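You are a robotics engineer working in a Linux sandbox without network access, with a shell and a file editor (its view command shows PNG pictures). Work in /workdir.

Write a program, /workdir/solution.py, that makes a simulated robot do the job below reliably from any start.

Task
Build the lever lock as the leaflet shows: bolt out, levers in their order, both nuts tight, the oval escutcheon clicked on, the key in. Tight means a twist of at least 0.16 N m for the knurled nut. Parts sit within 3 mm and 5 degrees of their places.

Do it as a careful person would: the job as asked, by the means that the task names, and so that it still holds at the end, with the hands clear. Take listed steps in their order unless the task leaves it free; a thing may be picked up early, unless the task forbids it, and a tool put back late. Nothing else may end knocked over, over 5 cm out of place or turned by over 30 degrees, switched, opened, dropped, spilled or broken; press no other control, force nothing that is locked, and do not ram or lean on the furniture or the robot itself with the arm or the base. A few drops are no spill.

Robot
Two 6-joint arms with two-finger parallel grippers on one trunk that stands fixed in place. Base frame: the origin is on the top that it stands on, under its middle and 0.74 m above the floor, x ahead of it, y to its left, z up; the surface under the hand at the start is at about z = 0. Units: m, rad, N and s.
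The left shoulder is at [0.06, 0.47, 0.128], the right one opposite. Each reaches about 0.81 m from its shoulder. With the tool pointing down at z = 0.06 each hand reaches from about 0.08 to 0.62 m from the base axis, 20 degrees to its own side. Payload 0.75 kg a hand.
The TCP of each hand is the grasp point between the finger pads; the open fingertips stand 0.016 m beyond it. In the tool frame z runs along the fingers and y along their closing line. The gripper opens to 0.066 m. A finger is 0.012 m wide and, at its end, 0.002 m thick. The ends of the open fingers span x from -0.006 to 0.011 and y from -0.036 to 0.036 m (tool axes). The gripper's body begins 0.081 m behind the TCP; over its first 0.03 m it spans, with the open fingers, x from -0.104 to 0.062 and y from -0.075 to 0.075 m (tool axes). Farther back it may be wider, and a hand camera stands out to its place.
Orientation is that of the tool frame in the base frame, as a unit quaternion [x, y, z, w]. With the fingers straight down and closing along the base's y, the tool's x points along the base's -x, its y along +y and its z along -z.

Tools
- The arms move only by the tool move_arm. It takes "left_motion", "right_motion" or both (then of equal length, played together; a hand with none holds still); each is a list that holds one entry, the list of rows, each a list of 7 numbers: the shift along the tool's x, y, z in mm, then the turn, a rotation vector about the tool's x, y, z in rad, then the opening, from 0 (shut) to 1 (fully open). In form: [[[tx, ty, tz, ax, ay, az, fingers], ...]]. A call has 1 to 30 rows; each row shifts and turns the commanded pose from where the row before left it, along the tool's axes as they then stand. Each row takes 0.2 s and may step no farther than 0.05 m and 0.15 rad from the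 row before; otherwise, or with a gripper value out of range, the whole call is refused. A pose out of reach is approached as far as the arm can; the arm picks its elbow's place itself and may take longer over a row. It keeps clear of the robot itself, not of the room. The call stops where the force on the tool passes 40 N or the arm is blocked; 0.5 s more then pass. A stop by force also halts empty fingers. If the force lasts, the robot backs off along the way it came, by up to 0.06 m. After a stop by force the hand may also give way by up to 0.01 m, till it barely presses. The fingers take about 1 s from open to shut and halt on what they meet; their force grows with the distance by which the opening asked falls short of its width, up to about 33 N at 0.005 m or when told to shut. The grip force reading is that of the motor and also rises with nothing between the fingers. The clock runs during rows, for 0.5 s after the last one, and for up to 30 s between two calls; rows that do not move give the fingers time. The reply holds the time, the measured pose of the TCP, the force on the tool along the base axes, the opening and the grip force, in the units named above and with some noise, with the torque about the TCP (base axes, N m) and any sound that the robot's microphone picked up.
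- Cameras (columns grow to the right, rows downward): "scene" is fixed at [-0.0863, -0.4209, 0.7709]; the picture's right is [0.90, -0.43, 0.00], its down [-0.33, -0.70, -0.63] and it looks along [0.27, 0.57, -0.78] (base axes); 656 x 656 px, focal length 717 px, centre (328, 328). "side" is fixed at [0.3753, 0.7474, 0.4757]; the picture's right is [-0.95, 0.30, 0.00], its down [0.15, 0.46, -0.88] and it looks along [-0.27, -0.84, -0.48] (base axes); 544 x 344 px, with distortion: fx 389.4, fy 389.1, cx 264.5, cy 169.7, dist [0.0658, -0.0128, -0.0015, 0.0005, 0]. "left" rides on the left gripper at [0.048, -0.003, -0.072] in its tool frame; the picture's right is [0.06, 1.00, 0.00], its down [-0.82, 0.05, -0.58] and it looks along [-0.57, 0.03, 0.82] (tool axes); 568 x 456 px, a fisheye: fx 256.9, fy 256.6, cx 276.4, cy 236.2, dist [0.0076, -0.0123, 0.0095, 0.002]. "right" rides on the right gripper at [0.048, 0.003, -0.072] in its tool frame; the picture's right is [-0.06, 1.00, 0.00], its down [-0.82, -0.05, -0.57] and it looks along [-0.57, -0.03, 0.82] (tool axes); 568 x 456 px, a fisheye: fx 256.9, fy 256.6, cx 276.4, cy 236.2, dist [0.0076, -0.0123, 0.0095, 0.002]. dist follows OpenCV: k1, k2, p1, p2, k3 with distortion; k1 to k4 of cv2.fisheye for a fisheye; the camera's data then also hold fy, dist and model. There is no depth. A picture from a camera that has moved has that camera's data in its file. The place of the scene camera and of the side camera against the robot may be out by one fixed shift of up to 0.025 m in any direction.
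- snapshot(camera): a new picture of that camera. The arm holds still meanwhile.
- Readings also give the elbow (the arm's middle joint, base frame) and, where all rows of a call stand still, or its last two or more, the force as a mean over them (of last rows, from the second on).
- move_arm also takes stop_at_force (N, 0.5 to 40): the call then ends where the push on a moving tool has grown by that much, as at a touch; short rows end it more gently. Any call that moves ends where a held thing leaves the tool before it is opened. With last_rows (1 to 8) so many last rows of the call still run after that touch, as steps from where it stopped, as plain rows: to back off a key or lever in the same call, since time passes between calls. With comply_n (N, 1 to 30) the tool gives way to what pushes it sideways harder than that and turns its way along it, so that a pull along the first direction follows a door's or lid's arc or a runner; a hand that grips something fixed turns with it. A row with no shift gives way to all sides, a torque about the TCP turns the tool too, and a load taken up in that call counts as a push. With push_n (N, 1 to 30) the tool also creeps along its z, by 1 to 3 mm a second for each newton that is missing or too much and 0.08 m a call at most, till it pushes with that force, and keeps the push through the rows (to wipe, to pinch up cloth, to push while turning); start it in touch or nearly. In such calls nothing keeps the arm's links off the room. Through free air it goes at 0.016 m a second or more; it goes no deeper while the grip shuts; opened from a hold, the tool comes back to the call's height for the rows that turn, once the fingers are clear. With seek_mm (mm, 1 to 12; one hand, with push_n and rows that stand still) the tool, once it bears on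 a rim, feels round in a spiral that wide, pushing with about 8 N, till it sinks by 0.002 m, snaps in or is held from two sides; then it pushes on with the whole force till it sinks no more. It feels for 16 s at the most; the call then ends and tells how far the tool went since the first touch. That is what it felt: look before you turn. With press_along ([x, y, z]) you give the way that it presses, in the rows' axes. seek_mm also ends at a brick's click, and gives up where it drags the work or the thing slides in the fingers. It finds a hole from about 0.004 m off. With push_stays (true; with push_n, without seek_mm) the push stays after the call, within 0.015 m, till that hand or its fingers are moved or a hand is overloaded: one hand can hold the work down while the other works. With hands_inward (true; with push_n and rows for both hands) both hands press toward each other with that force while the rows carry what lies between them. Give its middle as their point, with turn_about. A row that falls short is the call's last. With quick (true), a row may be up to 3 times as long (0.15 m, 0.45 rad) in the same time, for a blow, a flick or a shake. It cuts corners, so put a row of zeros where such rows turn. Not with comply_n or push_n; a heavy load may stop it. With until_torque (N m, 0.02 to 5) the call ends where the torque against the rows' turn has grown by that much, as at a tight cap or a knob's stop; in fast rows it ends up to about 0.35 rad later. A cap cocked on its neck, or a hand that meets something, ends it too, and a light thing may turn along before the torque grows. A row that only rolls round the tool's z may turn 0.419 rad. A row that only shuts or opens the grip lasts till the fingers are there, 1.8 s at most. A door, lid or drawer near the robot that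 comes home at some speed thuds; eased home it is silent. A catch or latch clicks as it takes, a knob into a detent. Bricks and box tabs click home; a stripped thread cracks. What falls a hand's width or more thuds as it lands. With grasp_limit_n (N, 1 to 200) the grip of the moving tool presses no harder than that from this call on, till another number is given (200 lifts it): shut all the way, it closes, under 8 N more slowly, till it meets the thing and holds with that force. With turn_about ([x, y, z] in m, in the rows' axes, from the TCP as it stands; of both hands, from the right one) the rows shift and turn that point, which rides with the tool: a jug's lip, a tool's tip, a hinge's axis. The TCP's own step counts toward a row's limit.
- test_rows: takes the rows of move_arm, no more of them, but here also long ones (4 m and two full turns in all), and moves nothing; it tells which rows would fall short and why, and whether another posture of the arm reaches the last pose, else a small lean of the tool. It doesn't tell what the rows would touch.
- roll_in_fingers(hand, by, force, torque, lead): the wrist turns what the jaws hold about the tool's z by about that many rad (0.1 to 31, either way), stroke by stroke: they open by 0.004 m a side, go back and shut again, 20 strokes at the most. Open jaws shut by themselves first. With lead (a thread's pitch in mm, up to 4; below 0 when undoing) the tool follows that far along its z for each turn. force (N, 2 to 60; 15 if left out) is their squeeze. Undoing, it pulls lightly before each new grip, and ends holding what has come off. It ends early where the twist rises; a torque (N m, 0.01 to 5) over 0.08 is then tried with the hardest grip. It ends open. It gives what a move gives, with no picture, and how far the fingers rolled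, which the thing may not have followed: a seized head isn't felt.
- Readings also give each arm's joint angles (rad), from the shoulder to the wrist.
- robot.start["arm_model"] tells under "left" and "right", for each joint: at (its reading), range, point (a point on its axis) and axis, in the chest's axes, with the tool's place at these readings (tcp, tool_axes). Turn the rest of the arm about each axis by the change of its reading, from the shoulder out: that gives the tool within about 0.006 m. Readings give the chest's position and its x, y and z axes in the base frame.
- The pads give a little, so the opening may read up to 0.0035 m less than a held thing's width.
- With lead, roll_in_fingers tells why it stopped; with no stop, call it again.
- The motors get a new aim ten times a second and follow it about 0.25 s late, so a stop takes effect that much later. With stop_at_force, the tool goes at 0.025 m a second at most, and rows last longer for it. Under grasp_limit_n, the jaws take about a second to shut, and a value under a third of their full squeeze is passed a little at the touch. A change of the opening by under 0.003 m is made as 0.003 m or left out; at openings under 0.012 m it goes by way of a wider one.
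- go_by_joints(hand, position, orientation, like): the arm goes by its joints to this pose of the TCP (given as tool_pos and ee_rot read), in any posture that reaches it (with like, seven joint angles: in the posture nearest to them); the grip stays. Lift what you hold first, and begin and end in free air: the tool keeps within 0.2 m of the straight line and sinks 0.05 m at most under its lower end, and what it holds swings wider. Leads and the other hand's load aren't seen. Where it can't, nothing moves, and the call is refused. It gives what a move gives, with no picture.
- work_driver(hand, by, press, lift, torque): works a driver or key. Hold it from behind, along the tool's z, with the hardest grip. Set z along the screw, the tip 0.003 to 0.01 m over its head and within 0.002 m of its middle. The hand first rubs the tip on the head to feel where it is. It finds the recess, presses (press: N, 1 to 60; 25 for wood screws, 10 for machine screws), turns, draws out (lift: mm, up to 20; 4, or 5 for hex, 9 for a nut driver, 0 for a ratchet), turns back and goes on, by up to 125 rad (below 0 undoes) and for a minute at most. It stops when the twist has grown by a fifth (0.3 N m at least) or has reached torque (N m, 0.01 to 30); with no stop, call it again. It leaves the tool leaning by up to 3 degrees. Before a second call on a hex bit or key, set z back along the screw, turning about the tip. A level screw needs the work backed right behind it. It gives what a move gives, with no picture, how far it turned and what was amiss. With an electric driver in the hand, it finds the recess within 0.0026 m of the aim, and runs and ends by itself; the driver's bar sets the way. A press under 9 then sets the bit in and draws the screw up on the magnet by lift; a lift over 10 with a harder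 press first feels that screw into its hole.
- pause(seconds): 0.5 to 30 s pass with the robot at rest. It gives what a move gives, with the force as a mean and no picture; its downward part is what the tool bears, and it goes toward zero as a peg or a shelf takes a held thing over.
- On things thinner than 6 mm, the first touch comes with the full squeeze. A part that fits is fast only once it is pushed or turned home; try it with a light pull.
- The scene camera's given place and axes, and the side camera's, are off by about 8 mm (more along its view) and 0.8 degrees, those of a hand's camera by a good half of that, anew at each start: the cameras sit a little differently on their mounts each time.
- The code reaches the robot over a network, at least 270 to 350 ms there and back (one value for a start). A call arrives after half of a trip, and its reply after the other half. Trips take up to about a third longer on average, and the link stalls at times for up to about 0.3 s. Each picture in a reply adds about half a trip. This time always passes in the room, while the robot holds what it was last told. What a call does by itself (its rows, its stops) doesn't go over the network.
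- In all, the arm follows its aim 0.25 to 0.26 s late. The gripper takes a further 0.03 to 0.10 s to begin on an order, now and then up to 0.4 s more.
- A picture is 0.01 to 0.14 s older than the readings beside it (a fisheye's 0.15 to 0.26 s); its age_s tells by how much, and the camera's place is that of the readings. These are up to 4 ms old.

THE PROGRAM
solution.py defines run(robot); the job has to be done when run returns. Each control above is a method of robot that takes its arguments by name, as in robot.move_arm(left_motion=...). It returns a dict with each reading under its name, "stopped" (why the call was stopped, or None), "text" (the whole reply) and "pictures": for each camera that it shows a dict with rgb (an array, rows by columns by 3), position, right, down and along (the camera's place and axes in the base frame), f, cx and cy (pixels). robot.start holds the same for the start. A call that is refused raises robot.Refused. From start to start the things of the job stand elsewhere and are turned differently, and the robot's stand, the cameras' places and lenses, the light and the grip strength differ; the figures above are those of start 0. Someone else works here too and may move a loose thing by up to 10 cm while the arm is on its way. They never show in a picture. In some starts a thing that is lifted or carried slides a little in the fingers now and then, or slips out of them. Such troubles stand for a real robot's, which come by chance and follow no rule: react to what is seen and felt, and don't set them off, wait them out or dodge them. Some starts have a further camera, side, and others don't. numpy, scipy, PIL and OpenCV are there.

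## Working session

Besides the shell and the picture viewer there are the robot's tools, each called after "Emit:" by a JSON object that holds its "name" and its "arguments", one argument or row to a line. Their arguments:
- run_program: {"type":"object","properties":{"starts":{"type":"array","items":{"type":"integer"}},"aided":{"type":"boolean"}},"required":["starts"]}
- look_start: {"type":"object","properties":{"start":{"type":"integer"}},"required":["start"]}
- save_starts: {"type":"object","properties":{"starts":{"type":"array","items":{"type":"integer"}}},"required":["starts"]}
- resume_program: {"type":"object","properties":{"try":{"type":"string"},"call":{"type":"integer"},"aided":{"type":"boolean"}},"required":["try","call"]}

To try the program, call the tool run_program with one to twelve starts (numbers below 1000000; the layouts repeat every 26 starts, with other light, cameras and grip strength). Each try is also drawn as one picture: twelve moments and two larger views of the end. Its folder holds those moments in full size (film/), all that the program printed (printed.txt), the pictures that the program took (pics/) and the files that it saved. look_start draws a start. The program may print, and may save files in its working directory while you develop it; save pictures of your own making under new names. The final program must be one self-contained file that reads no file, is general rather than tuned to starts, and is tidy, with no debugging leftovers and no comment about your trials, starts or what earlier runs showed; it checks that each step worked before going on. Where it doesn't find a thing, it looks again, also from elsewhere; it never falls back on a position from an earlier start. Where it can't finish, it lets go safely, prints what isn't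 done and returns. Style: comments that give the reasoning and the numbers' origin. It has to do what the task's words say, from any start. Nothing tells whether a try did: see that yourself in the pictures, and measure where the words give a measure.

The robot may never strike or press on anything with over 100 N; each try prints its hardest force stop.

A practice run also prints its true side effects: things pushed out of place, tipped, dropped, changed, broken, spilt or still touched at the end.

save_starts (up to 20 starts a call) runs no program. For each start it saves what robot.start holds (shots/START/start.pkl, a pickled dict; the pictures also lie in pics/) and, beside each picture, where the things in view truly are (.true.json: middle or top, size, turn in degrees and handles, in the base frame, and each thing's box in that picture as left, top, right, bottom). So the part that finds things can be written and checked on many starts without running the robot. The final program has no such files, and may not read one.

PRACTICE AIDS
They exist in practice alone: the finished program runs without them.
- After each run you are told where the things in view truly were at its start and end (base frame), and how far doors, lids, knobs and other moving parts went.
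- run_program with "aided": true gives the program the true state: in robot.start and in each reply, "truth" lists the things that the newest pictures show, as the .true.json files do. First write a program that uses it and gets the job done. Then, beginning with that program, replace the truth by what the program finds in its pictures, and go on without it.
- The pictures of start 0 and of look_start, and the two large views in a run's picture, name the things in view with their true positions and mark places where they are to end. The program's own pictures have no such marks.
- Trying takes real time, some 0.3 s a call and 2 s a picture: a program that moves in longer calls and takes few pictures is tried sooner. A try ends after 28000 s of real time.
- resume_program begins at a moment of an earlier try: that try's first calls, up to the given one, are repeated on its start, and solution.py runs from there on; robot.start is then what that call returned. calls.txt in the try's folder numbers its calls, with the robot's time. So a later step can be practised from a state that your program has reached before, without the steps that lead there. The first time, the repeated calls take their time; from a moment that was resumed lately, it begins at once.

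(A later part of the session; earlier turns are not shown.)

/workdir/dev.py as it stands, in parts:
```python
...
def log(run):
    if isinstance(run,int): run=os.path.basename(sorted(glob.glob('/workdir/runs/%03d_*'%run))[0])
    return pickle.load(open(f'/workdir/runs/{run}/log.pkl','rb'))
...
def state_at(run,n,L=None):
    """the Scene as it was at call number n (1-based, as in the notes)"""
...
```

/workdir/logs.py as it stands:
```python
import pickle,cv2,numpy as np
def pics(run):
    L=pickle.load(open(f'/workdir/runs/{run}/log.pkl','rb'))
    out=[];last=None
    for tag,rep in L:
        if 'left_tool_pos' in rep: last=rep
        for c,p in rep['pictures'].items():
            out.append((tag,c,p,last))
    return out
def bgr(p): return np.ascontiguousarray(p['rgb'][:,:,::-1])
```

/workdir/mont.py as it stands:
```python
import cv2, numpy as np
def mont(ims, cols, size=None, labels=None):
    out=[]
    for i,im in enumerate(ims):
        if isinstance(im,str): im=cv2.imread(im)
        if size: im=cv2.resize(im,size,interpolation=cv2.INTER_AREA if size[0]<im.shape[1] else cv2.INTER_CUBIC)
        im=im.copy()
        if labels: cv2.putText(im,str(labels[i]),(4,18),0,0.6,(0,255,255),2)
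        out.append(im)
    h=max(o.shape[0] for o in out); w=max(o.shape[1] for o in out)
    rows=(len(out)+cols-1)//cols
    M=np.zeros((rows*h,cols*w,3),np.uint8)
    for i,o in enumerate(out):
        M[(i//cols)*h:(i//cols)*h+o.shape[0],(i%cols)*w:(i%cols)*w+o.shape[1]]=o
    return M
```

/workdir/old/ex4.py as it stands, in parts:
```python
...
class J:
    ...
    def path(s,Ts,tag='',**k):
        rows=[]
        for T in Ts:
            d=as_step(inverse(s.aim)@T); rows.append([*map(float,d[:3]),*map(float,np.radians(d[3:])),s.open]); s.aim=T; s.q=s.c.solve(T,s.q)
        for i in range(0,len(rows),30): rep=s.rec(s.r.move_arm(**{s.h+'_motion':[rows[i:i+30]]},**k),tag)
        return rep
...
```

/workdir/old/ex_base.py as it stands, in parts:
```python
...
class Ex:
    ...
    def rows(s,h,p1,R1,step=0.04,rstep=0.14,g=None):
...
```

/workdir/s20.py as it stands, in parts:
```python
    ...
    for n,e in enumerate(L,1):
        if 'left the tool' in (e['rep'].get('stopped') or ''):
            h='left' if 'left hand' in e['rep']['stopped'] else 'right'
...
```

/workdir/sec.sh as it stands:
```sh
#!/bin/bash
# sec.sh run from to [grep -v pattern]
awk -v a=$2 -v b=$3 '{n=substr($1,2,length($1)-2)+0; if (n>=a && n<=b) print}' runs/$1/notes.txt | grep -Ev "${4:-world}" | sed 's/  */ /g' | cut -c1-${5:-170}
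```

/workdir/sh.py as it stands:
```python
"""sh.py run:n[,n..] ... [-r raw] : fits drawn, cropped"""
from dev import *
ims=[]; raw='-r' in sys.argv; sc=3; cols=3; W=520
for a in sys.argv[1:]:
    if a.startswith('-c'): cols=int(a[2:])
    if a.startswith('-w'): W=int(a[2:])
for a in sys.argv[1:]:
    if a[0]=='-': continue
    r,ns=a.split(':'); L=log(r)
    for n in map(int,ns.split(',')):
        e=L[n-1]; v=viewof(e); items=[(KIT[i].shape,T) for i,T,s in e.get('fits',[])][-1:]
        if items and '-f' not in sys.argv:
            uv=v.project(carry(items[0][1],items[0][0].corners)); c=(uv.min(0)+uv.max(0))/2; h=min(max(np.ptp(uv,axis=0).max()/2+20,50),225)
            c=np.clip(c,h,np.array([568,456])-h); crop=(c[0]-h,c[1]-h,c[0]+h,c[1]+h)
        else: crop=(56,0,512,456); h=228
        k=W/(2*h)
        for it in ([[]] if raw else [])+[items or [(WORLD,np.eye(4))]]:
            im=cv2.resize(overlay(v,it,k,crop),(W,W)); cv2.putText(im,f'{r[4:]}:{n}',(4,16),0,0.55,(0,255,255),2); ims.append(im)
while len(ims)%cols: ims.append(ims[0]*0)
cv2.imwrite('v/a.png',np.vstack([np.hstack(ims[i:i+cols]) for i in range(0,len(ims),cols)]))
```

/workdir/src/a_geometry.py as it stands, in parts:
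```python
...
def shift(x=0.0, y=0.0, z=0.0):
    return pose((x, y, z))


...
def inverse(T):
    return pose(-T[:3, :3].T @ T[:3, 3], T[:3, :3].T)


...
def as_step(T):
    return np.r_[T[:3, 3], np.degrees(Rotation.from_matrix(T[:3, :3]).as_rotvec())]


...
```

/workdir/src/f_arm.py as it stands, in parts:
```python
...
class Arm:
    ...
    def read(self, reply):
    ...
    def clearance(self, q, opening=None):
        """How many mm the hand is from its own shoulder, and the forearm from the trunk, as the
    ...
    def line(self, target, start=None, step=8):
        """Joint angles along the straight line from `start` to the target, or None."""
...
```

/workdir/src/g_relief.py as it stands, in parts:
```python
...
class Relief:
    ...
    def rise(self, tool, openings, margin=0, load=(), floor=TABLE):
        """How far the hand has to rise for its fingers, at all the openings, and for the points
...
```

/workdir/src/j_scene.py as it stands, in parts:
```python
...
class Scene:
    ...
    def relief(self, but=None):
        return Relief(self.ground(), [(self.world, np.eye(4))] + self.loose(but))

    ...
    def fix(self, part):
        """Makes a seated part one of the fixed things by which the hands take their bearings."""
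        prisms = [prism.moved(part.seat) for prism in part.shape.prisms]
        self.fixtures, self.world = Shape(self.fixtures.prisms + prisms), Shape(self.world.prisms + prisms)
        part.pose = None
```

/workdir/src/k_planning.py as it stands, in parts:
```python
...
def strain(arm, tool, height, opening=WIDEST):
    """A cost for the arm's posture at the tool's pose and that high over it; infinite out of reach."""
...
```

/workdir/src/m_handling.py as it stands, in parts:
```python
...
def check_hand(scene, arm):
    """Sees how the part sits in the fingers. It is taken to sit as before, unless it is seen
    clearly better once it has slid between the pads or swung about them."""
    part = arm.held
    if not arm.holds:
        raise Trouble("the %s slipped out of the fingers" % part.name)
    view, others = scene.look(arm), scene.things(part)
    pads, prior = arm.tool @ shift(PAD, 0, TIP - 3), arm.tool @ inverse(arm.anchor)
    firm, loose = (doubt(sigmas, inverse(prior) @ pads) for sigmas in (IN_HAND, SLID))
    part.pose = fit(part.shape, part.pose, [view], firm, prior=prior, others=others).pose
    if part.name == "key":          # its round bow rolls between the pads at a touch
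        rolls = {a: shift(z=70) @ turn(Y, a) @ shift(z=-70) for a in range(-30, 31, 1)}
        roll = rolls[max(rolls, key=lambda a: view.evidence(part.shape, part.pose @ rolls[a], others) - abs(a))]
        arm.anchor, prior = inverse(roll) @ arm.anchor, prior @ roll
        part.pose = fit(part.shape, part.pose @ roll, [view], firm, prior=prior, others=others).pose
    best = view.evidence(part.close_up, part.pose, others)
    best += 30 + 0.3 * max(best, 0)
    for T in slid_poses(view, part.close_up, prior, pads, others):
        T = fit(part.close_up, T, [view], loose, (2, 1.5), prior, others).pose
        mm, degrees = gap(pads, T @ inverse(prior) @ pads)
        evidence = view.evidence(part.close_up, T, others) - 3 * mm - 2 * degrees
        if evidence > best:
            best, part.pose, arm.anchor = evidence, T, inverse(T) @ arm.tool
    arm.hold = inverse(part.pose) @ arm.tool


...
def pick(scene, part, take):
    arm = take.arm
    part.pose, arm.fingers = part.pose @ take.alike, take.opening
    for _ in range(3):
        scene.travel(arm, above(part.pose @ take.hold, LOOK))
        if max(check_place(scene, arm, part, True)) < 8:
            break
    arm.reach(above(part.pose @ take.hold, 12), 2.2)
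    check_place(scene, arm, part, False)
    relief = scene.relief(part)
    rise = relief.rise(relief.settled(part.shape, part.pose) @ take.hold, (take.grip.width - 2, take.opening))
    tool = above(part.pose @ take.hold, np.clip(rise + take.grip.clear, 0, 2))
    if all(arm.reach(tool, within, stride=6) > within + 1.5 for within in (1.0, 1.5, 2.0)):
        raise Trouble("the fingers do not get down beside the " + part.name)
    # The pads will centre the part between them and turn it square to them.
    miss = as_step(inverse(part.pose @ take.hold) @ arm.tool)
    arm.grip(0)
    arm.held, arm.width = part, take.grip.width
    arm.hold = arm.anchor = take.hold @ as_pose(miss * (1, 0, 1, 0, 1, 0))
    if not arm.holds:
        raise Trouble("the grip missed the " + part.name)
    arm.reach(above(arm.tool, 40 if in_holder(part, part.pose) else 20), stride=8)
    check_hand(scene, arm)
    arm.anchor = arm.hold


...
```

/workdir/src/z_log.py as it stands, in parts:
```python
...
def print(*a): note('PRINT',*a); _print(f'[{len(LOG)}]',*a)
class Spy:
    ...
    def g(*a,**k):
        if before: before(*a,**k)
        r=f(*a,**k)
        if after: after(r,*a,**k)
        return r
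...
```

```bash
cd /workdir && cat > t.py <<'E'
from dev import *
import re
for r in sorted(glob.glob('runs/02[12]_*')):
    run=os.path.basename(r); N=open(r+'/notes.txt').read().split('\n'); take=''; tag=''; out=[]; g=''
    for l in N:
        if '=====' in l: tag=l.split('=====')[1].rsplit(' ',2)[0]
        if '] take ' in l:
            take=re.sub(r'\s+',' ',l); 
            if 'green' in tag: g+=' | '+take[:75]
        if 'left the tool' in l or 'slipped out' in l or 'grip missed' in l: out.append(l.split(']')[0][1:]+tag+(' (miss)' if 'missed' in l else ''))
    print(run,out,'\n     ',g[:260])
E
python3 t.py
```

```text
021_start26 [] 
       | [281] take left 16.4 lean 20 [ -0.3 23.51 14.49 -116.4 116.4 20.53] 44.6 No
021_start27 ['330 green lever', '331 green lever', '361 green lever', '362 green lever', '412 cap'] 
       | [302] take left 16.6 lean 30 [ -0.3 21.23 14.03 -110.4 110.4 29.58] 44.6 No | [335] take None | [339] take None | [343] take left 9.0 lean 0 [ -0.3 60.65 16.36 -127.28 127.28 0. ] 38.6 None | [366] take None | [370] take None
021_start33 [] 
       | [339] take left 19.5 lean 20 [ 0.7 -5.41 12.34 -116.4 -116.4 -20.53] 38 Non
021_start39 [] 
       | [336] take left 15.6 lean 20 [ -0.3 17.59 12.34 -116.4 -116.4 -20.53] 44.6 
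021_start40 ['276 green lever'] 
       | [269] take left 19.1 lean 30 [ 0.7 -1.77 14.03 -110.4 110.4 29.58] 38 None  | [306] take None | [334] take None | [362] take None | [390] take None | [418] take None
021_start44 ['143 bolt', '275 red lever (miss)', '297 red lever (miss)', '633 escutcheon', '646 escutcheon'] 
       | [389] take None | [392] take left 19.7 lean 30 [ 0.7 -1.77 14.03 -110.4 110.4 29.58] 38 None 
021_start48 [] 
       | [286] take left 15.6 lean 20 [ -0.3 23.51 14.49 -116.4 116.4 20.53] 44.6 No
021_start51 ['408 nut'] 
       | [240] take left 19.2 lean 20 [ 0.7 -5.41 12.34 -116.4 -116.4 -20.53] 38 Non
021_start55 ['300 green lever (miss)', '313 green lever'] 
       | [294] take left 19.1 lean 30 [ 0.7 -1.77 14.03 -110.4 110.4 29.58] 38 None  | [305] take left 20.6 lean 40 [ 0.7 -8.77 9.13 -104.09 -104.09 -37.89] 38 No | [317] take None | [321] take None | [325] take None | [329] take None
021_start56 ['247 green lever', '368 nut'] 
       | [240] take left 19.9 lean 30 [ 0.7 -1.77 14.03 -110.4 110.4 29.58] 38 None  | [264] take None | [268] take None | [272] take None | [276] take None | [280] take None
022_start54 [] 
       | [291] take left 19.5 lean 20 [ 0.7 -5.41 10.64 -116.4 -116.4 -20.53] 38 Non
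022_start57 [] 
       | [309] take left 20.1 lean 20 [ 0.7 -5.41 10.64 -116.4 -116.4 -20.53] 38 Non
022_start59 ['353 cap', '413 nut', '476 nut'] 
       | [281] take left 20.1 lean 20 [ 0.7 -5.41 10.64 -116.4 -116.4 -20.53] 38 Non
022_start62 ['315 green lever'] 
       | [302] take left 17.3 lean 10 [ -0.3 25.84 12.85 -122.05 122.05 10.68] 44.6  | [331] take left 15.4 lean 0 [ -0.3 28.15 14.8 -127.28 127.28 0. ] 44.6 None
022_start72 ['113 ward block', '306 green lever', '332 green lever (miss)'] 
       | [296] take left 17.2 lean 10 [ -0.3 25.84 12.85 -122.05 122.05 10.68] 44.6  | [322] take left 19.9 lean 10 [ 0.7 -3.36 14.87 -122.05 -122.05 -10.68] 27 N | [336] take left 5.4 lean 8 [ 0.7 0.57 17.35 123.4 123.4 -8.09] 25 [ 90. -10 | [356] take left 9.3 lea
022_start73 [] 
       | [245] take left 20.6 lean 30 [ 0.7 -7.23 9.18 -110.4 -110.4 -29.58] 38 None
022_start81 [] 
       | [247] take left 19.9 lean 30 [ 0.7 -1.77 12.33 -110.4 110.4 29.58] 38 None 
022_start82 [] 
       | [314] take left 19.9 lean 30 [ 0.7 -1.77 12.33 -110.4 110.4 29.58] 38 None 
```

```bash
cd /workdir && cat src/d_fingers.py | head -48; python3 sh.py 022_start62:312,314 022_start72:305 022_start54:303 -r -c2 -w700
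```

```text
# --------------------------------------------------------------------------------------
# The fingers, in the tool frame. Measured in hand pictures taken at several openings: each is
# a triangular frame whose inner face leans in by 1 in 10, so that the tips meet first.
# --------------------------------------------------------------------------------------

TIP = 16.0                          # the tips stand this far beyond the TCP
PAD = 3.15                          # x of the middle of the 10 mm wide tips
WIDEST = 66.0


def on_finger(x, z, thickness=0.0):
    return (x, 0.1 * (TIP - z) + thickness, z)


def bulge(angles, thickness):
    return [on_finger(16.3 + 11.2 * np.cos(a), -49.7 + 11.2 * np.sin(a), thickness) for a in np.radians(angles)]


# The edges of a finger that its own camera sees against the background.
FINGER_EDGES = [[on_finger(-1.8, TIP), on_finger(8.1, TIP)],
                [on_finger(-1.8, TIP), on_finger(-25.1, -50)],
                [on_finger(8.1, TIP, 1.55), on_finger(17.84, -32, 18.46)],
                bulge(range(-20, 51, 10), 18.85),
                [on_finger(-15, -55.5), on_finger(16, -55.5)]]
# Convex pieces that make up a finger: the tip, the middle and the root.
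FINGER_PIECES = [[on_finger(x, z, t) for z, xs, thick in sections for x in xs for t in (0, thick)] for sections in (
    [(TIP, (-1.8, 8.1), 1.6), (-36, (-20.2, 18.7), 19)],
    [(-36, (-20.2, 18.7), 19), (-42, (-22.3, 24.7), 19), (-47, (-24, 27.4), 19), (-54, (-26, 27.4), 19),
     (-60, (-24, 21), 19)],
    [(-60, (-19, 19), 19), (-78, (-19, 19), 19)])]


def both_fingers(points, opening):
    return [np.asarray(points) * (1, side, 1) + (0, side * opening / 2, 0) for side in (1, -1)]


def finger_points():
    points = []
    for z in (16, 14, 12, 9, 6, 2, -3, -9, -16, -25, -36, -47, -60):
        back, thick = TIP - z, min(1.6 + 0.35 * (TIP - z), 19)
        for x in np.linspace(-1.8 - 0.35 * back, 8.1 + 0.2 * back + 8 * (z < -40), 5):
            points += [on_finger(x, z, t) for t in (0, thick / 2, thick)]
    return np.array(points)


FINGER = finger_points()
# The rest of the hand, as the other hand's camera shows it: the fingers' rail, the camera onTraceback (most recent call last):
  File "/workdir/sh.py", line 11, in <module>
    e=L[n-1]; v=viewof(e); items=[(KIT[i].shape,T) for i,T,s in e.get('fits',[])][-1:]
                ~~~~~~^^^
  File "/workdir/dev.py", line 133, in viewof
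    (c,p),=e['rep']['pictures'].items()
    ^^^^^^
ValueError: not enough values to unpack (expected 1, got 0)
```

View /workdir/v/a.png

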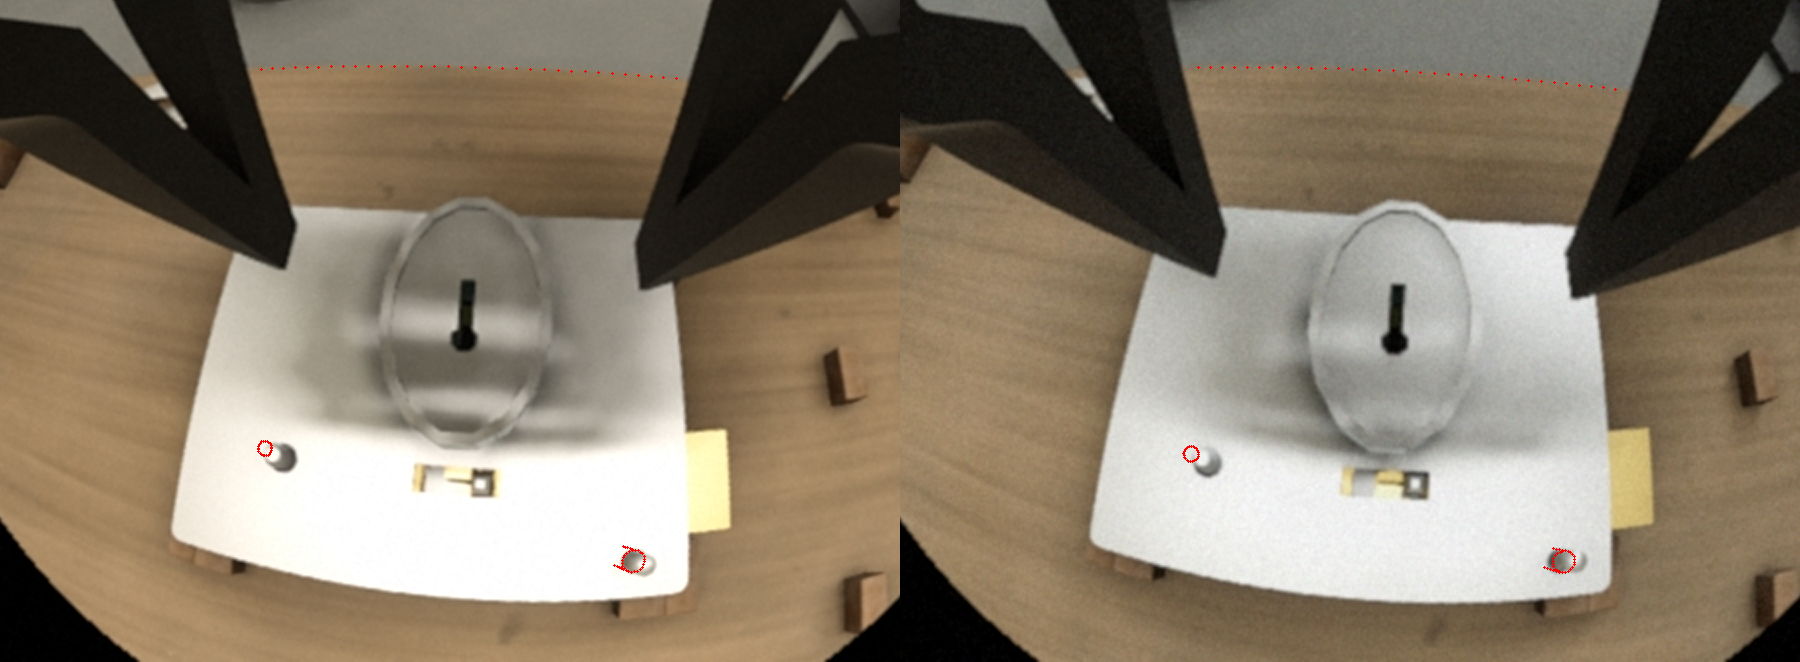

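```bash
cd /workdir && python3 sh.py 022_start62:312,314 022_start72:305 -r -c3 -w500; cat > t.py <<'E'
from dev import *
for run,n in (('022_start62',315),('022_start72',306),('021_start27',330),('022_start59',353),('022_start59',413),('022_start59',476),('022_start72',113)):
    L=log(run); e=L[n-1]; rows=np.array(list(e['args'].values())[0][0]); p=L[n-2]
    print(run,n,'t',p['rep']['time_s'],e['rep']['time_s'],np.linalg.norm(rows[:12,:3],axis=1).round(0),np.degrees(np.linalg.norm(rows[:12,3:6],axis=1)).round(0),e['rep'].get('heard'))
E
python3 t.py
```

```text
Traceback (most recent call last):
  File "/workdir/t.py", line 4, in <module>
    print(run,n,'t',p['rep']['time_s'],e['rep']['time_s'],np.linalg.norm(rows[:12,:3],axis=1).round(0),np.degrees(np.linalg.norm(rows[:12,3:6],axis=1)).round(0),e['rep'].get('heard'))
                    ~~~~~~~~^^^^^^^^^^
KeyError: 'time_s'
```

View /workdir/v/a.png

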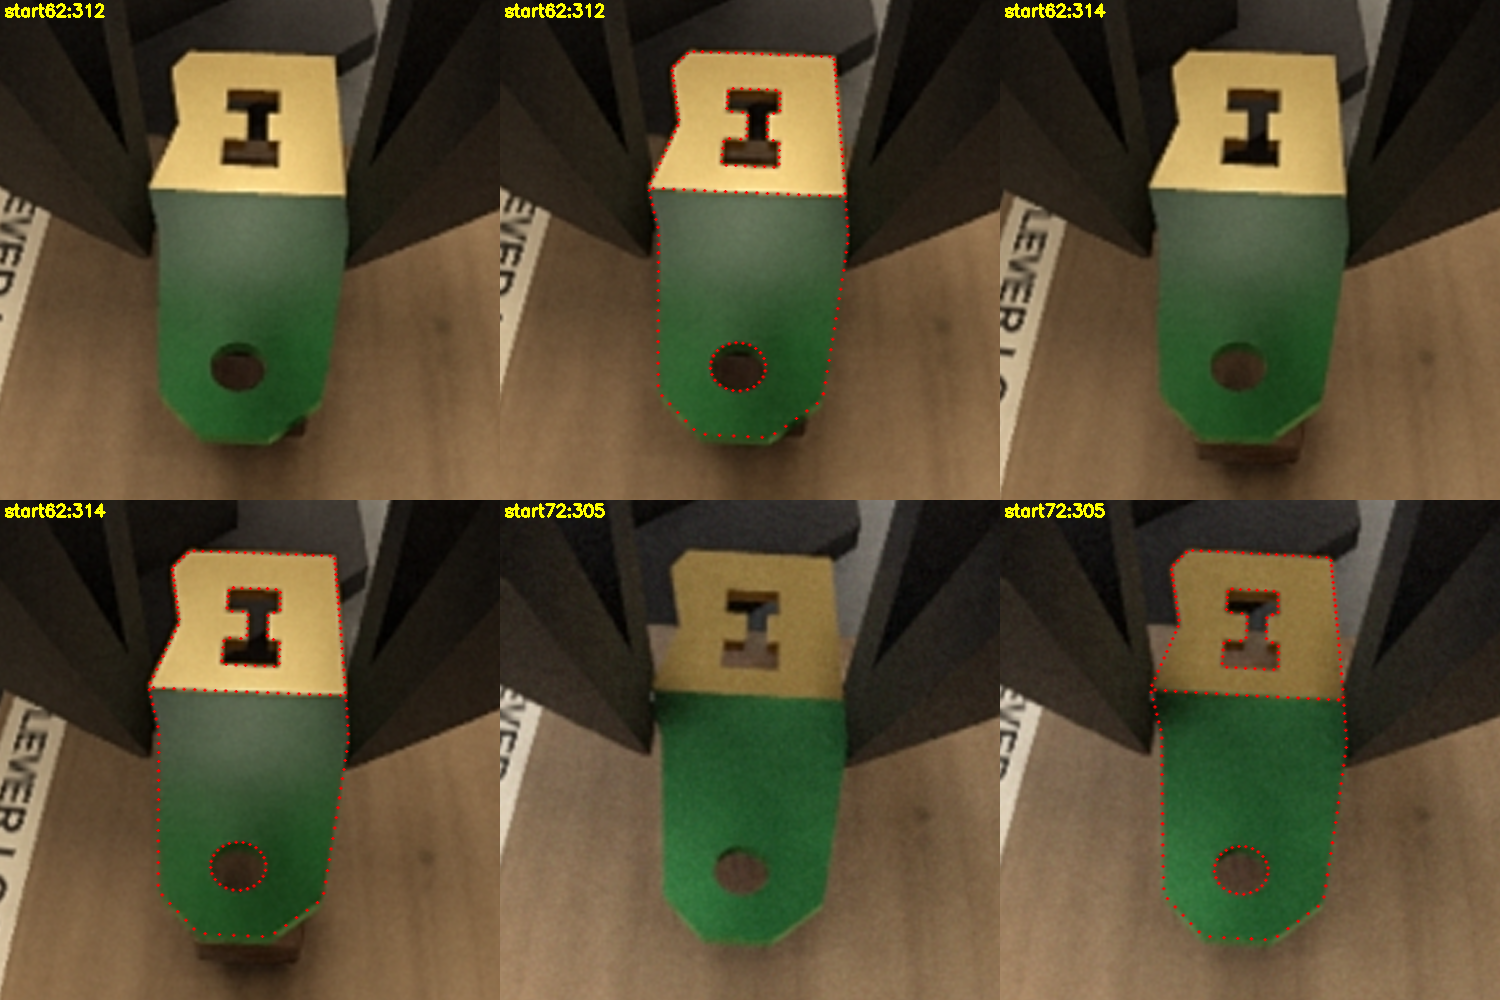

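```bash
cd /workdir && ./sec.sh 022_start72 598 660 'world|move' 175 | head -40; echo; ./sec.sh 022_start72 323 333 'world' 175; echo;  ./sec.sh 022_start73 452 480 'world' 150 | head -50
```

```text
[598] track nut 0.75 n80 d [ 0.15 0.3 -1.18 0.42 0.03 -0. ] | err [ 0.2 0.3 -1.2] yaw -59.0 tilt 0.4/0
[600] grip 66.0 -> 65.9 0.1
[600] -- check_seat
[601] track nut 0.77 n81 d [ 0.06 0.41 -1.12 0.13 0.56 0. ] | err [ 0.1 0.4 -1.1] yaw -59.0 tilt 0.6/0
[601] ===== escutcheon 3013 s
[601] take left 8.5 lean 0 [ 3.15 0. 14. -0. 180. 0. ] 49 None 0.1s
[601] -- pick
[603] track escutcheon 0.97 n118 d [-1.38 0.27 0.11 0.13 0.04 0.2 ] | err [-0.1 1.4 -0.1] yaw 179.6 tilt 0.1/0
[603] rating 1.13
[605] track escutcheon 0.96 n115 d [-0.01 -0.05 0.07 0.11 -0.07 0.12] | err [-0.2 1.4 -0.1] yaw 179.7 tilt 0.1/0
[607] grip 0 -> 31.8 33.3
[609] hand escutcheon 0.93 n94 d [-0.77 -0.02 -0. -0.09 0.28 0.03] seat [ -89.02 -141.19 -6.74 -0.13 -0.05 -90. ] | err [0.5 0.7 0. ] yaw 180.0 tilt 0.1/0
[609] -- lead_in
[609] PRINT Trouble: the escutcheon cannot be seated as it is held
[609] -- put_away
[611] hand escutcheon 0.93 n94 d [-0.06 0. 0.04 0.03 0.09 0.02] seat [ -89.26 -140.69 7.3 -0.21 -0.12 -90.01] | err [0.2 1.2 0. ] yaw 180.0 tilt 0.2/0
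[611] -- set_down
[613] hand escutcheon 0.95 n94 d [ 0.03 -0.03 -0.08 -0.01 0.01 0.06] seat [ 12.32 -112.53 -24.68 -0.15 0.25 -89.97] | err [-0.2 1.4 0.1] yaw -180.0 tilt 0.3/1
[616] grip 43 -> 42.8 0.1
[618] grip 66.0 -> 65.8 0.1
[618] -- put_away
[618] -- find
[620] examine escutcheon at [ -5. -105. 2.] 1 [(1.38, 0), (1.38, 0), (1.38, 0), (1.38, 0)] | err [ 0.1 0.3 -0.5] yaw 0.0 tilt 0.2/0
[623] examine escutcheon at [ -5. -105. 2.] 2 [(1.34, 1), (1.34, 0), (1.34, 0), (1.34, 1)] | err [0.2 0.5 0.3] yaw -179.7 tilt 1.1/0
[623] inspect escutcheon True [ -5.8 -105.5 2.3] y-90 t0
[623] take left 10.1 lean 0 [ 3.15 0. 14.8 0. 180. 0. ] 49 None 0.1s
[623] -- pick
[626] track escutcheon 0.96 n118 d [ 0.09 0.2 -0.61 -0.15 0.09 -0.38] | err [ 0.4 0.4 -0.9] yaw 179.9 tilt 0.2/0
[626] rating 1.38
[628] track escutcheon 0.95 n115 d [-0.07 -0.06 -0.13 -0.1 -0.09 0.03] | err [ 0.4 0.4 -1. ] yaw 179.9 tilt 0.1/0
[633] grip 0 -> 31.8 32.9
[635] hand escutcheon 0.95 n96 d [-0.74 -0.03 0.3 0.02 0.33 0.23] seat [ 11.72 -112.04 -21.1 0.03 0.02 -90.01] | err [ 0.2 0.9 -1.3] yaw 180.0 tilt 0.0/1
[635] -- lead_in
[638] hand escutcheon 0.79 n97 d [ 0.02 0.04 -0.1 0.1 -0.15 -0.09] seat [-0.13 -1.45 8.76 -0.34 0.28 -0.28] | err [ 0.4 0.5 -1.5] yaw 179.7 tilt 0.4/1
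[640] hand escutcheon 0.86 n98 d [-0.06 0.01 -0.04 0.04 0.36 0.01] seat [ 0.13 -0.17 5.35 -0.15 -0.44 0.32] | err [ 0.6 0.7 -0.9] yaw 179.3 tilt 0.5/1
[642] hand escutcheon 0.49 n97 d [ 0.25 -0.08 0.25 -0.05 -0.87 2.07] seat [-1.07 0.52 1.34 0.01 1.17 2.03] | err [-0.5 0.4 -0.9] yaw 175.0 tilt 1.2/1
[643] grip 36 -> 35.8 0.2
[645] grip 66.0 -> 65.8 0.0
[645] -- click_on
[645] -- check_seat

[324] move 38.6 miss [ 0.37 -0.15 0.22] 0.31deg F [1.9, -1.4, 0.3] open 26.5
[325] track green lever 0.93 n192 d [ 0.54 -0.26 -0.76 0.09 -0.24 0.01] | err [-0.7 0.6 -0.5] yaw -0.2 tilt 0.3/0
[325] rating 0.86
[326] move 32.5 miss [-1.03 1.71 -0.15] 0.15deg F [-1.6, 2.3, -0.7] open 26.5
[327] track green lever 0.92 n191 d [-0.09 -0.13 0.12 -0.15 -0.2 0.01] | err [-0.7 0.4 -0.4] yaw -0.2 tilt 0.3/0
[328] move 12.0 miss [ 0.46 -1.65 1.76] 0.16deg F [-0.3, 0.6, 7.7] open 26.4
[329] move 2.5 miss [ 0.46 -1.65 1.76] 0.14deg F [-1.2, 0.9, 9.2] open 26.4
[330] move 2.5 miss [ 0.57 -1.65 1.78] 0.46deg F [-1.6, 2.4, 8.4] open 26.2
[331] move 2.5 miss [ 0.57 -1.65 1.78] 0.46deg F [-1.5, 2.1, 10.8] open 26.2
[332] grip 0 -> 0.0 24.0
[332] PRINT Trouble: the grip missed the green lever
[332] -- put_away
[333] grip 4.0 -> 4.0 0.1

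[452] track nut 0.83 n81 d [ 0.12 0.06 -0.02 -0.06 0.5 0.09] | err [ 0.2 0.1 -0. ] yaw -111.9 tilt 0.5/0
[452] ===== nut 2118 s
[452] -- find
[455] move 305.1 miss [ 0.92 0.69 -5.14] 0.99deg F [-2.6, 2.6, -0.2] open 66.0
[456] examine nut at [ 151. -279. 1.] 1 [(0.99, 89), (0.97, 90), (0.96, 90), (0.43, 179)] | err [ 0.7 -1.6 0.9] yaw 0.0 tilt 90.0/90
[456] inspect nut True [ 151.7 -278.6 -0.1] y-8 t90
[456] take right 1.7 lean 37 [ -12.23 -0. 14.91 -161.44 0. -79.61] 39.4 [ -10. -150. 0. 0. 0. 0.] 2.5s
[456] -- pick
[458] move 563.2 miss [-5.41 1.23 -4.6 ] 1.45deg F [0.3, 0.6, 0.1] open 66.0
[460] move 328.3 miss [ 3.52 -2.82 -2.6 ] 0.74deg F [-0.2, 0.1, -0.4] open 39.0
[461] track nut 0.79 n79 d [ 0.75 -0.27 -1.78 0.55 0.74 -0.03] | err [-1.1 -1.7 -0.1] yaw -0.6 tilt 90.7/90
[461] rating 0.92
[462] move 29.0 miss [ 1.36 0.12 -1.18] 0.22deg F [2.0, 2.4, 0.2] open 39.0
[463] track nut 0.71 n82 d [-0.34 -0.11 0.36 -0.22 0.14 0.03] | err [-0.7 -1.8 0.2] yaw -0.3 tilt 90.1/90
[464] move 10.9 miss [-0.45 -0.32 -0.55] 0.22deg F [0.8, 1.1, 0.0] open 39.0
[465] grip 0 -> 21.5 28.6
[466] move 20.0 miss [-1. -0.47 -6.37] 0.64deg F [4.5, 2.5, -1.0] open 21.5
[467] hand nut 0.65 n60 d [-0.02 0.03 0.08 -0.04 -0.15 -0.13] seat [ 176.26 -230.75 -11.86 5.99 90.19 -6.78] | err [-0.8 -1.7 0.1] yaw -0.7 tilt 90.3/
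[467] -- set_down
[469] move 221.1 miss [ 1.92 -1.48 2.08] 1.00deg F [-0.3, -1.3, -0.8] open 21.5
[470] hand nut 0.81 n59 d [-0.21 -0.01 -0.11 0.01 1.23 0.07] seat [ 26.45 -103.1 -9.32 -0.52 0.15 -0.04] | err [-0.5 -1. -0.3] yaw -23.0 tilt 0.5/1
[471] move 11.0 miss [ 0.34 1.34 -0.29] 0.35deg F [-0.1, 0.7, -0.6] open 21.5
[471] PRINT Trouble: out of the right arm's reach
[471] -- put_away
[471] -- put_away
[472] move 38.3 miss [-0.11 -0.59 -3.66] 0.48deg F [-0.3, -0.5, -1.3] open 21.5
[473] hand nut 0.76 n59 d [ 0.06 0.03 -0.16 -0.01 0.09 -0.08] seat [ 24.73 -100.84 14.46 -0.44 -0.22 0.3 ] | err [-0.3 -0.8 0.5] yaw -22.7 tilt 0.5/1
[473] -- set_down
[473] -- set_down
[473] -- set_down
[473] -- set_down
[473] -- set_down
[474] move 39.4 miss [ 0.38 -0.95 2.95] 0.19deg F [-0.4, -2.2, 0.2] open 21.5
[475] grip 33.4 -> 33.5 0.0
[476] move 35.0 miss [-0.29 -0.42 -0.82] 0.28deg F [0.6, 1.1, -0.7] open 33.5
[477] grip 66.0 -> 66.0 0.1
[477] -- find
[477] inspect nut False [ -8.9 -149.7 10. ] y0 t0
[477] PRINT Trouble: the nut was not found
[477] -- put_away
[477] -- put_away
[478] grip 70.0 -> 66.0 0.1
[479] move 15.7 miss [ 0.16 -0.89 -0.91] 0.17deg F [0.9, 0.5, -0.5] open 66.0
[479] -- find
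```

```bash
cd /workdir && cat > t.py <<'E'
from dev import *
L=log('022_start73')
for n in (469,471,472,474,476,479):
    sc=state_at('022_start73',n,L); a=sc.right
    print(n,a.q,as_step(a.tool)[:3],'clear',round(a.clearance(a.q),1),[a.line(shift(z=h)@a.tool) is not None for h in (-8,0.1,10,30,60,100)])
L=log('022_start72'); sc=state_at('022_start72',609,L); sc.fix(sc.parts[9]); p=sc.parts[12]; a=sc.left; hold=inverse(p.pose)@a.tool; r=sc.relief(p)
print(as_step(hold))
for al in p.alike:
    tool=p.seat@al@hold; print(r.rise(tool,(30,36)),strain(a,tool,12),as_step(tool))
print([as_step(q.pose) for q in sc.parts[10:12]])
E
python3 t.py
```

```text
469 [ 1.54  0.6   1.64 -1.11  1.17 -1.04] [ -19.7  -151.48   28.53] clear 30.9 [True, True, True, True, True, True]
471 [ 1.55  0.62  1.64 -1.12  1.15 -1.01] [ -21.49 -148.69   19.07] clear 28.3 [True, True, True, True, True, True]
472 [ 1.55  0.56  1.62 -1.09  1.2  -1.09] [ -21.61 -149.21   53.69] clear 27.7 [True, True, True, True, True, True]
474 [ 1.55  0.63  1.64 -1.13  1.15 -1.01] [ -20.88 -149.8    17.45] clear 28.3 [True, True, True, True, True, True]
476 [ 1.55  0.56  1.63 -1.1   1.2  -1.08] [ -20.54 -149.39   52.22] clear 28.1 [True, True, True, True, True, True]
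479 [ 1.55  0.53  1.62 -1.08  1.21 -1.12] [ -21.02 -149.58   69.08] clear 28.1 [True, True, True, True, True, True]
[   4.27   -0.03   12.25   -0.07 -179.61   -0.15]
5.796419368828623 0.01327939222427877 [ -12.23    7.87   48.25   -0.07 -179.61   -0.15]
5.795124033646971 0.01327939222427877 [-20.77   7.93  48.25 179.91  -0.07   0.61]
[array([41., 49., 25.,  0.,  0.,  0.]), array([-34., -48.,  25.,   0.,   0.,   0.])]
```

```bash
cd /workdir && ./sec.sh 022_start72 660 944 'world|move|grip' 190 | awk 'NR<32 || /--|PRINT|take|=====/' | head -70
```

```text
[660] -- check_seat
[661] track escutcheon 0.89 n63 d [-0.06 0.02 -0.95 -0.26 -0.12 -0.06] | err [ 0.4 0.9 -1.2] yaw 179.9 tilt 0.3/0
[661] ===== key 3225 s
[661] take right 11.5 lean 15 [ 0. -0.32 83.37 -119.27 119.27 15.7 ] 44 None 0.3s
[661] -- pick
[666] track key 0.65 n129 d [ 2.27 3.16 -0.76 -0.55 -1.68 -0. ] | err [ 0.3 2.9 -1.1] yaw -0.4 tilt 1.8/2
[666] rating 0.92
[668] track key 0.59 n133 d [ 1.09 -0.46 0.31 0.72 -1.58 -0.21] | err [ 0.2 1.9 -0.8] yaw -0.6 tilt 1.7/2
[675] hand key 0.55 n146 SLID d [-0.54 -0.17 -0.25 -1.31 0.46 1.05] seat [ -66.66 -258.9 36.01 0.08 -1.58 -0.07] | err [ 0.2 1. -1. ] yaw -0.1 tilt 1.6/2
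[675] -- lead_in
[677] hand key 0.60 n145 SLID d [-0.39 -0.01 0.36 -0.33 0.14 -0.03] seat [-0.5 0.03 44.99 -0.21 -0.13 -0.15] | err [ 0.4 2.2 -2. ] yaw -0.2 tilt 0.2/0
[681] hand key 0.61 n140 SLID d [ 0.3 0.01 -0.33 -0.07 -0.39 -0.03] seat [-1.1 -2.34 34.64 -1.04 0.06 0.11] | err [ 0.9 2.4 -2.4] yaw 0.1 tilt 1.0/0
[684] hand key 0.54 n144 SLID d [ 0.12 0.01 -0.08 0.05 -0.56 -0.01] seat [-0.71 -0.8 34.55 -1.04 0.24 -0.06] | err [ 0.5 2. -2.5] yaw -0.1 tilt 1.1/0
[687] hand key 0.59 n139 SLID d [-0.16 0.02 0.12 0.01 0.69 -0.04] seat [-0.89 -2.92 34.47 -0.17 0.19 -0.02] | err [ 0.2 2.2 -2.5] yaw -0.0 tilt 0.3/0
[689] hand key 0.59 n145 SLID d [-0.12 -0.09 0.11 -0.03 0.23 0.38] seat [ 0.87 0.94 36.59 0.81 -0.39 0.33] | err [ 0.6 2.3 -2.4] yaw 0.3 tilt 0.9/1
[691] hand key 0.59 n145 SLID d [-0.14 0.09 0.14 0.12 -0.05 -0.34] seat [ 2.04 1.82 42.21 1. -0.47 0.07] | err [ 0.7 2.1 -2.8] yaw 0.1 tilt 1.1/2
[696] hand key 0.61 n144 SLID d [ 0.06 -0.09 -0.06 -0.14 0.16 0.16] seat [ 0.29 -1.28 41.46 0.13 -0.01 0.1 ] | err [ 0.3 2.6 -2.5] yaw 0.1 tilt 0.1/0
[698] hand key 0.57 n145 SLID d [ 0.07 0.01 -0.06 -0.04 -0.02 -0.06] seat [-0.37 -0.34 38.81 -0.16 0.16 0.08] | err [ 0.7 2.8 -2.2] yaw 0.1 tilt 0.2/0
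[700] hand key 0.55 n143 SLID d [-0.04 -0.06 0.1 0.03 -0.12 0.18] seat [ 1.69 2.14 34.15 0.29 -0.3 0.1 ] | err [ 0.5 2.9 -1.9] yaw 0.1 tilt 0.4/0
[702] hand key 0.59 n145 SLID d [-0.17 0.04 0.21 -0.03 -0. -0.36] seat [ 1.77 1.87 40.46 0.25 -0.28 -0.17] | err [ 0.6 2.7 -2.5] yaw -0.2 tilt 0.4/0
[704] hand key 0.59 n145 SLID d [ 0.17 -0.03 -0.2 0.04 -0.16 0.32] seat [ 1.04 -0.41 40.27 -0.33 -0.13 0.18] | err [ 0.9 2.8 -2.7] yaw 0.2 tilt 0.4/0
[709] hand key 0.58 n145 SLID d [-0. 0.01 0. 0.02 0.05 -0.03] seat [-0.69 -0.95 39.45 -0.29 0.18 0.24] | err [ 0.4 2.3 -2.6] yaw 0.2 tilt 0.3/0
[714] hand key 0.58 n144 SLID d [-0.17 -0.03 0.21 -0.13 0.19 -0.16] seat [-0.08 0.53 42.25 0.31 -0.09 -0.15] | err [ 0.9 2.3 -1.7] yaw -0.1 tilt 0.3/0
[716] hand key 0.57 n141 SLID d [ 0.18 0.1 -0.43 -0.07 0.29 0.03] seat [ 0.26 1.58 29.62 0.41 0.02 -0.13] | err [ 0.3 2.3 -2.4] yaw -0.1 tilt 0.4/1
[718] hand key 0.58 n130 SLID d [-0.04 0.01 -0.12 0.1 0.67 0.18] seat [-0.65 1.52 23.08 0.86 -0.01 0.29] | err [ 0.3 1.9 -2.9] yaw 0.3 tilt 0.9/2
[720] hand key 0.55 n145 SLID d [-0.13 -0.04 0.19 -0.03 -0.66 -0.14] seat [-0.27 -1.85 36.89 -0.2 -0.01 0.12] | err [ 0.7 2.3 -3.1] yaw 0.1 tilt 0.2/1
[724] hand key 0.58 n144 SLID d [-0.05 -0.02 0.04 0.02 0.76 0.17] seat [ 1.16 2.06 41.89 0.99 -0.27 0.21] | err [ 1. 2.3 -2.1] yaw 0.2 tilt 1.0/2
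[729] hand key 0.56 n144 SLID d [ 0.02 -0.01 -0.07 -0.07 0.28 -0.01] seat [ 1.74 0. 38.66 0.22 -0.23 -0.23] | err [ 0.6 2.8 -2.3] yaw -0.2 tilt 0.3/1
[734] hand key 0.54 n144 SLID d [ 0.05 -0.03 -0.05 -0.05 0.02 -0.05] seat [-1.56 0.14 38.03 0.03 0.09 -0.07] | err [ 0.5 2.1 -3. ] yaw -0.1 tilt 0.1/0
[736] hand key 0.53 n142 SLID d [ 0.21 0.12 -0.2 0.1 -0.69 -0.07] seat [ 0.69 0.35 32.67 -0.35 0.17 -0.16] | err [ 0.8 2.6 -2.3] yaw -0.2 tilt 0.4/1
[738] hand key 0.51 n144 SLID d [-0.35 -0.08 0.14 -0.06 0.52 0.03] seat [-1.39 -0.89 41.44 -0.19 0.28 -0.13] | err [ 0.8 2.3 -2.6] yaw -0.1 tilt 0.3/1
[781] PRINT Trouble: the key does not go in
[781] -- put_away
[781] -- put_away
[811] -- find
[815] take right 11.5 lean 15 [ -0. -0.32 83.37 -119.27 119.27 15.7 ] 44 None 0.3s
[815] -- pick
[826] -- lead_in
[940] -- check_seat
[941] -- put_away
[941] -- put_away
[944] PRINT BAD []
```

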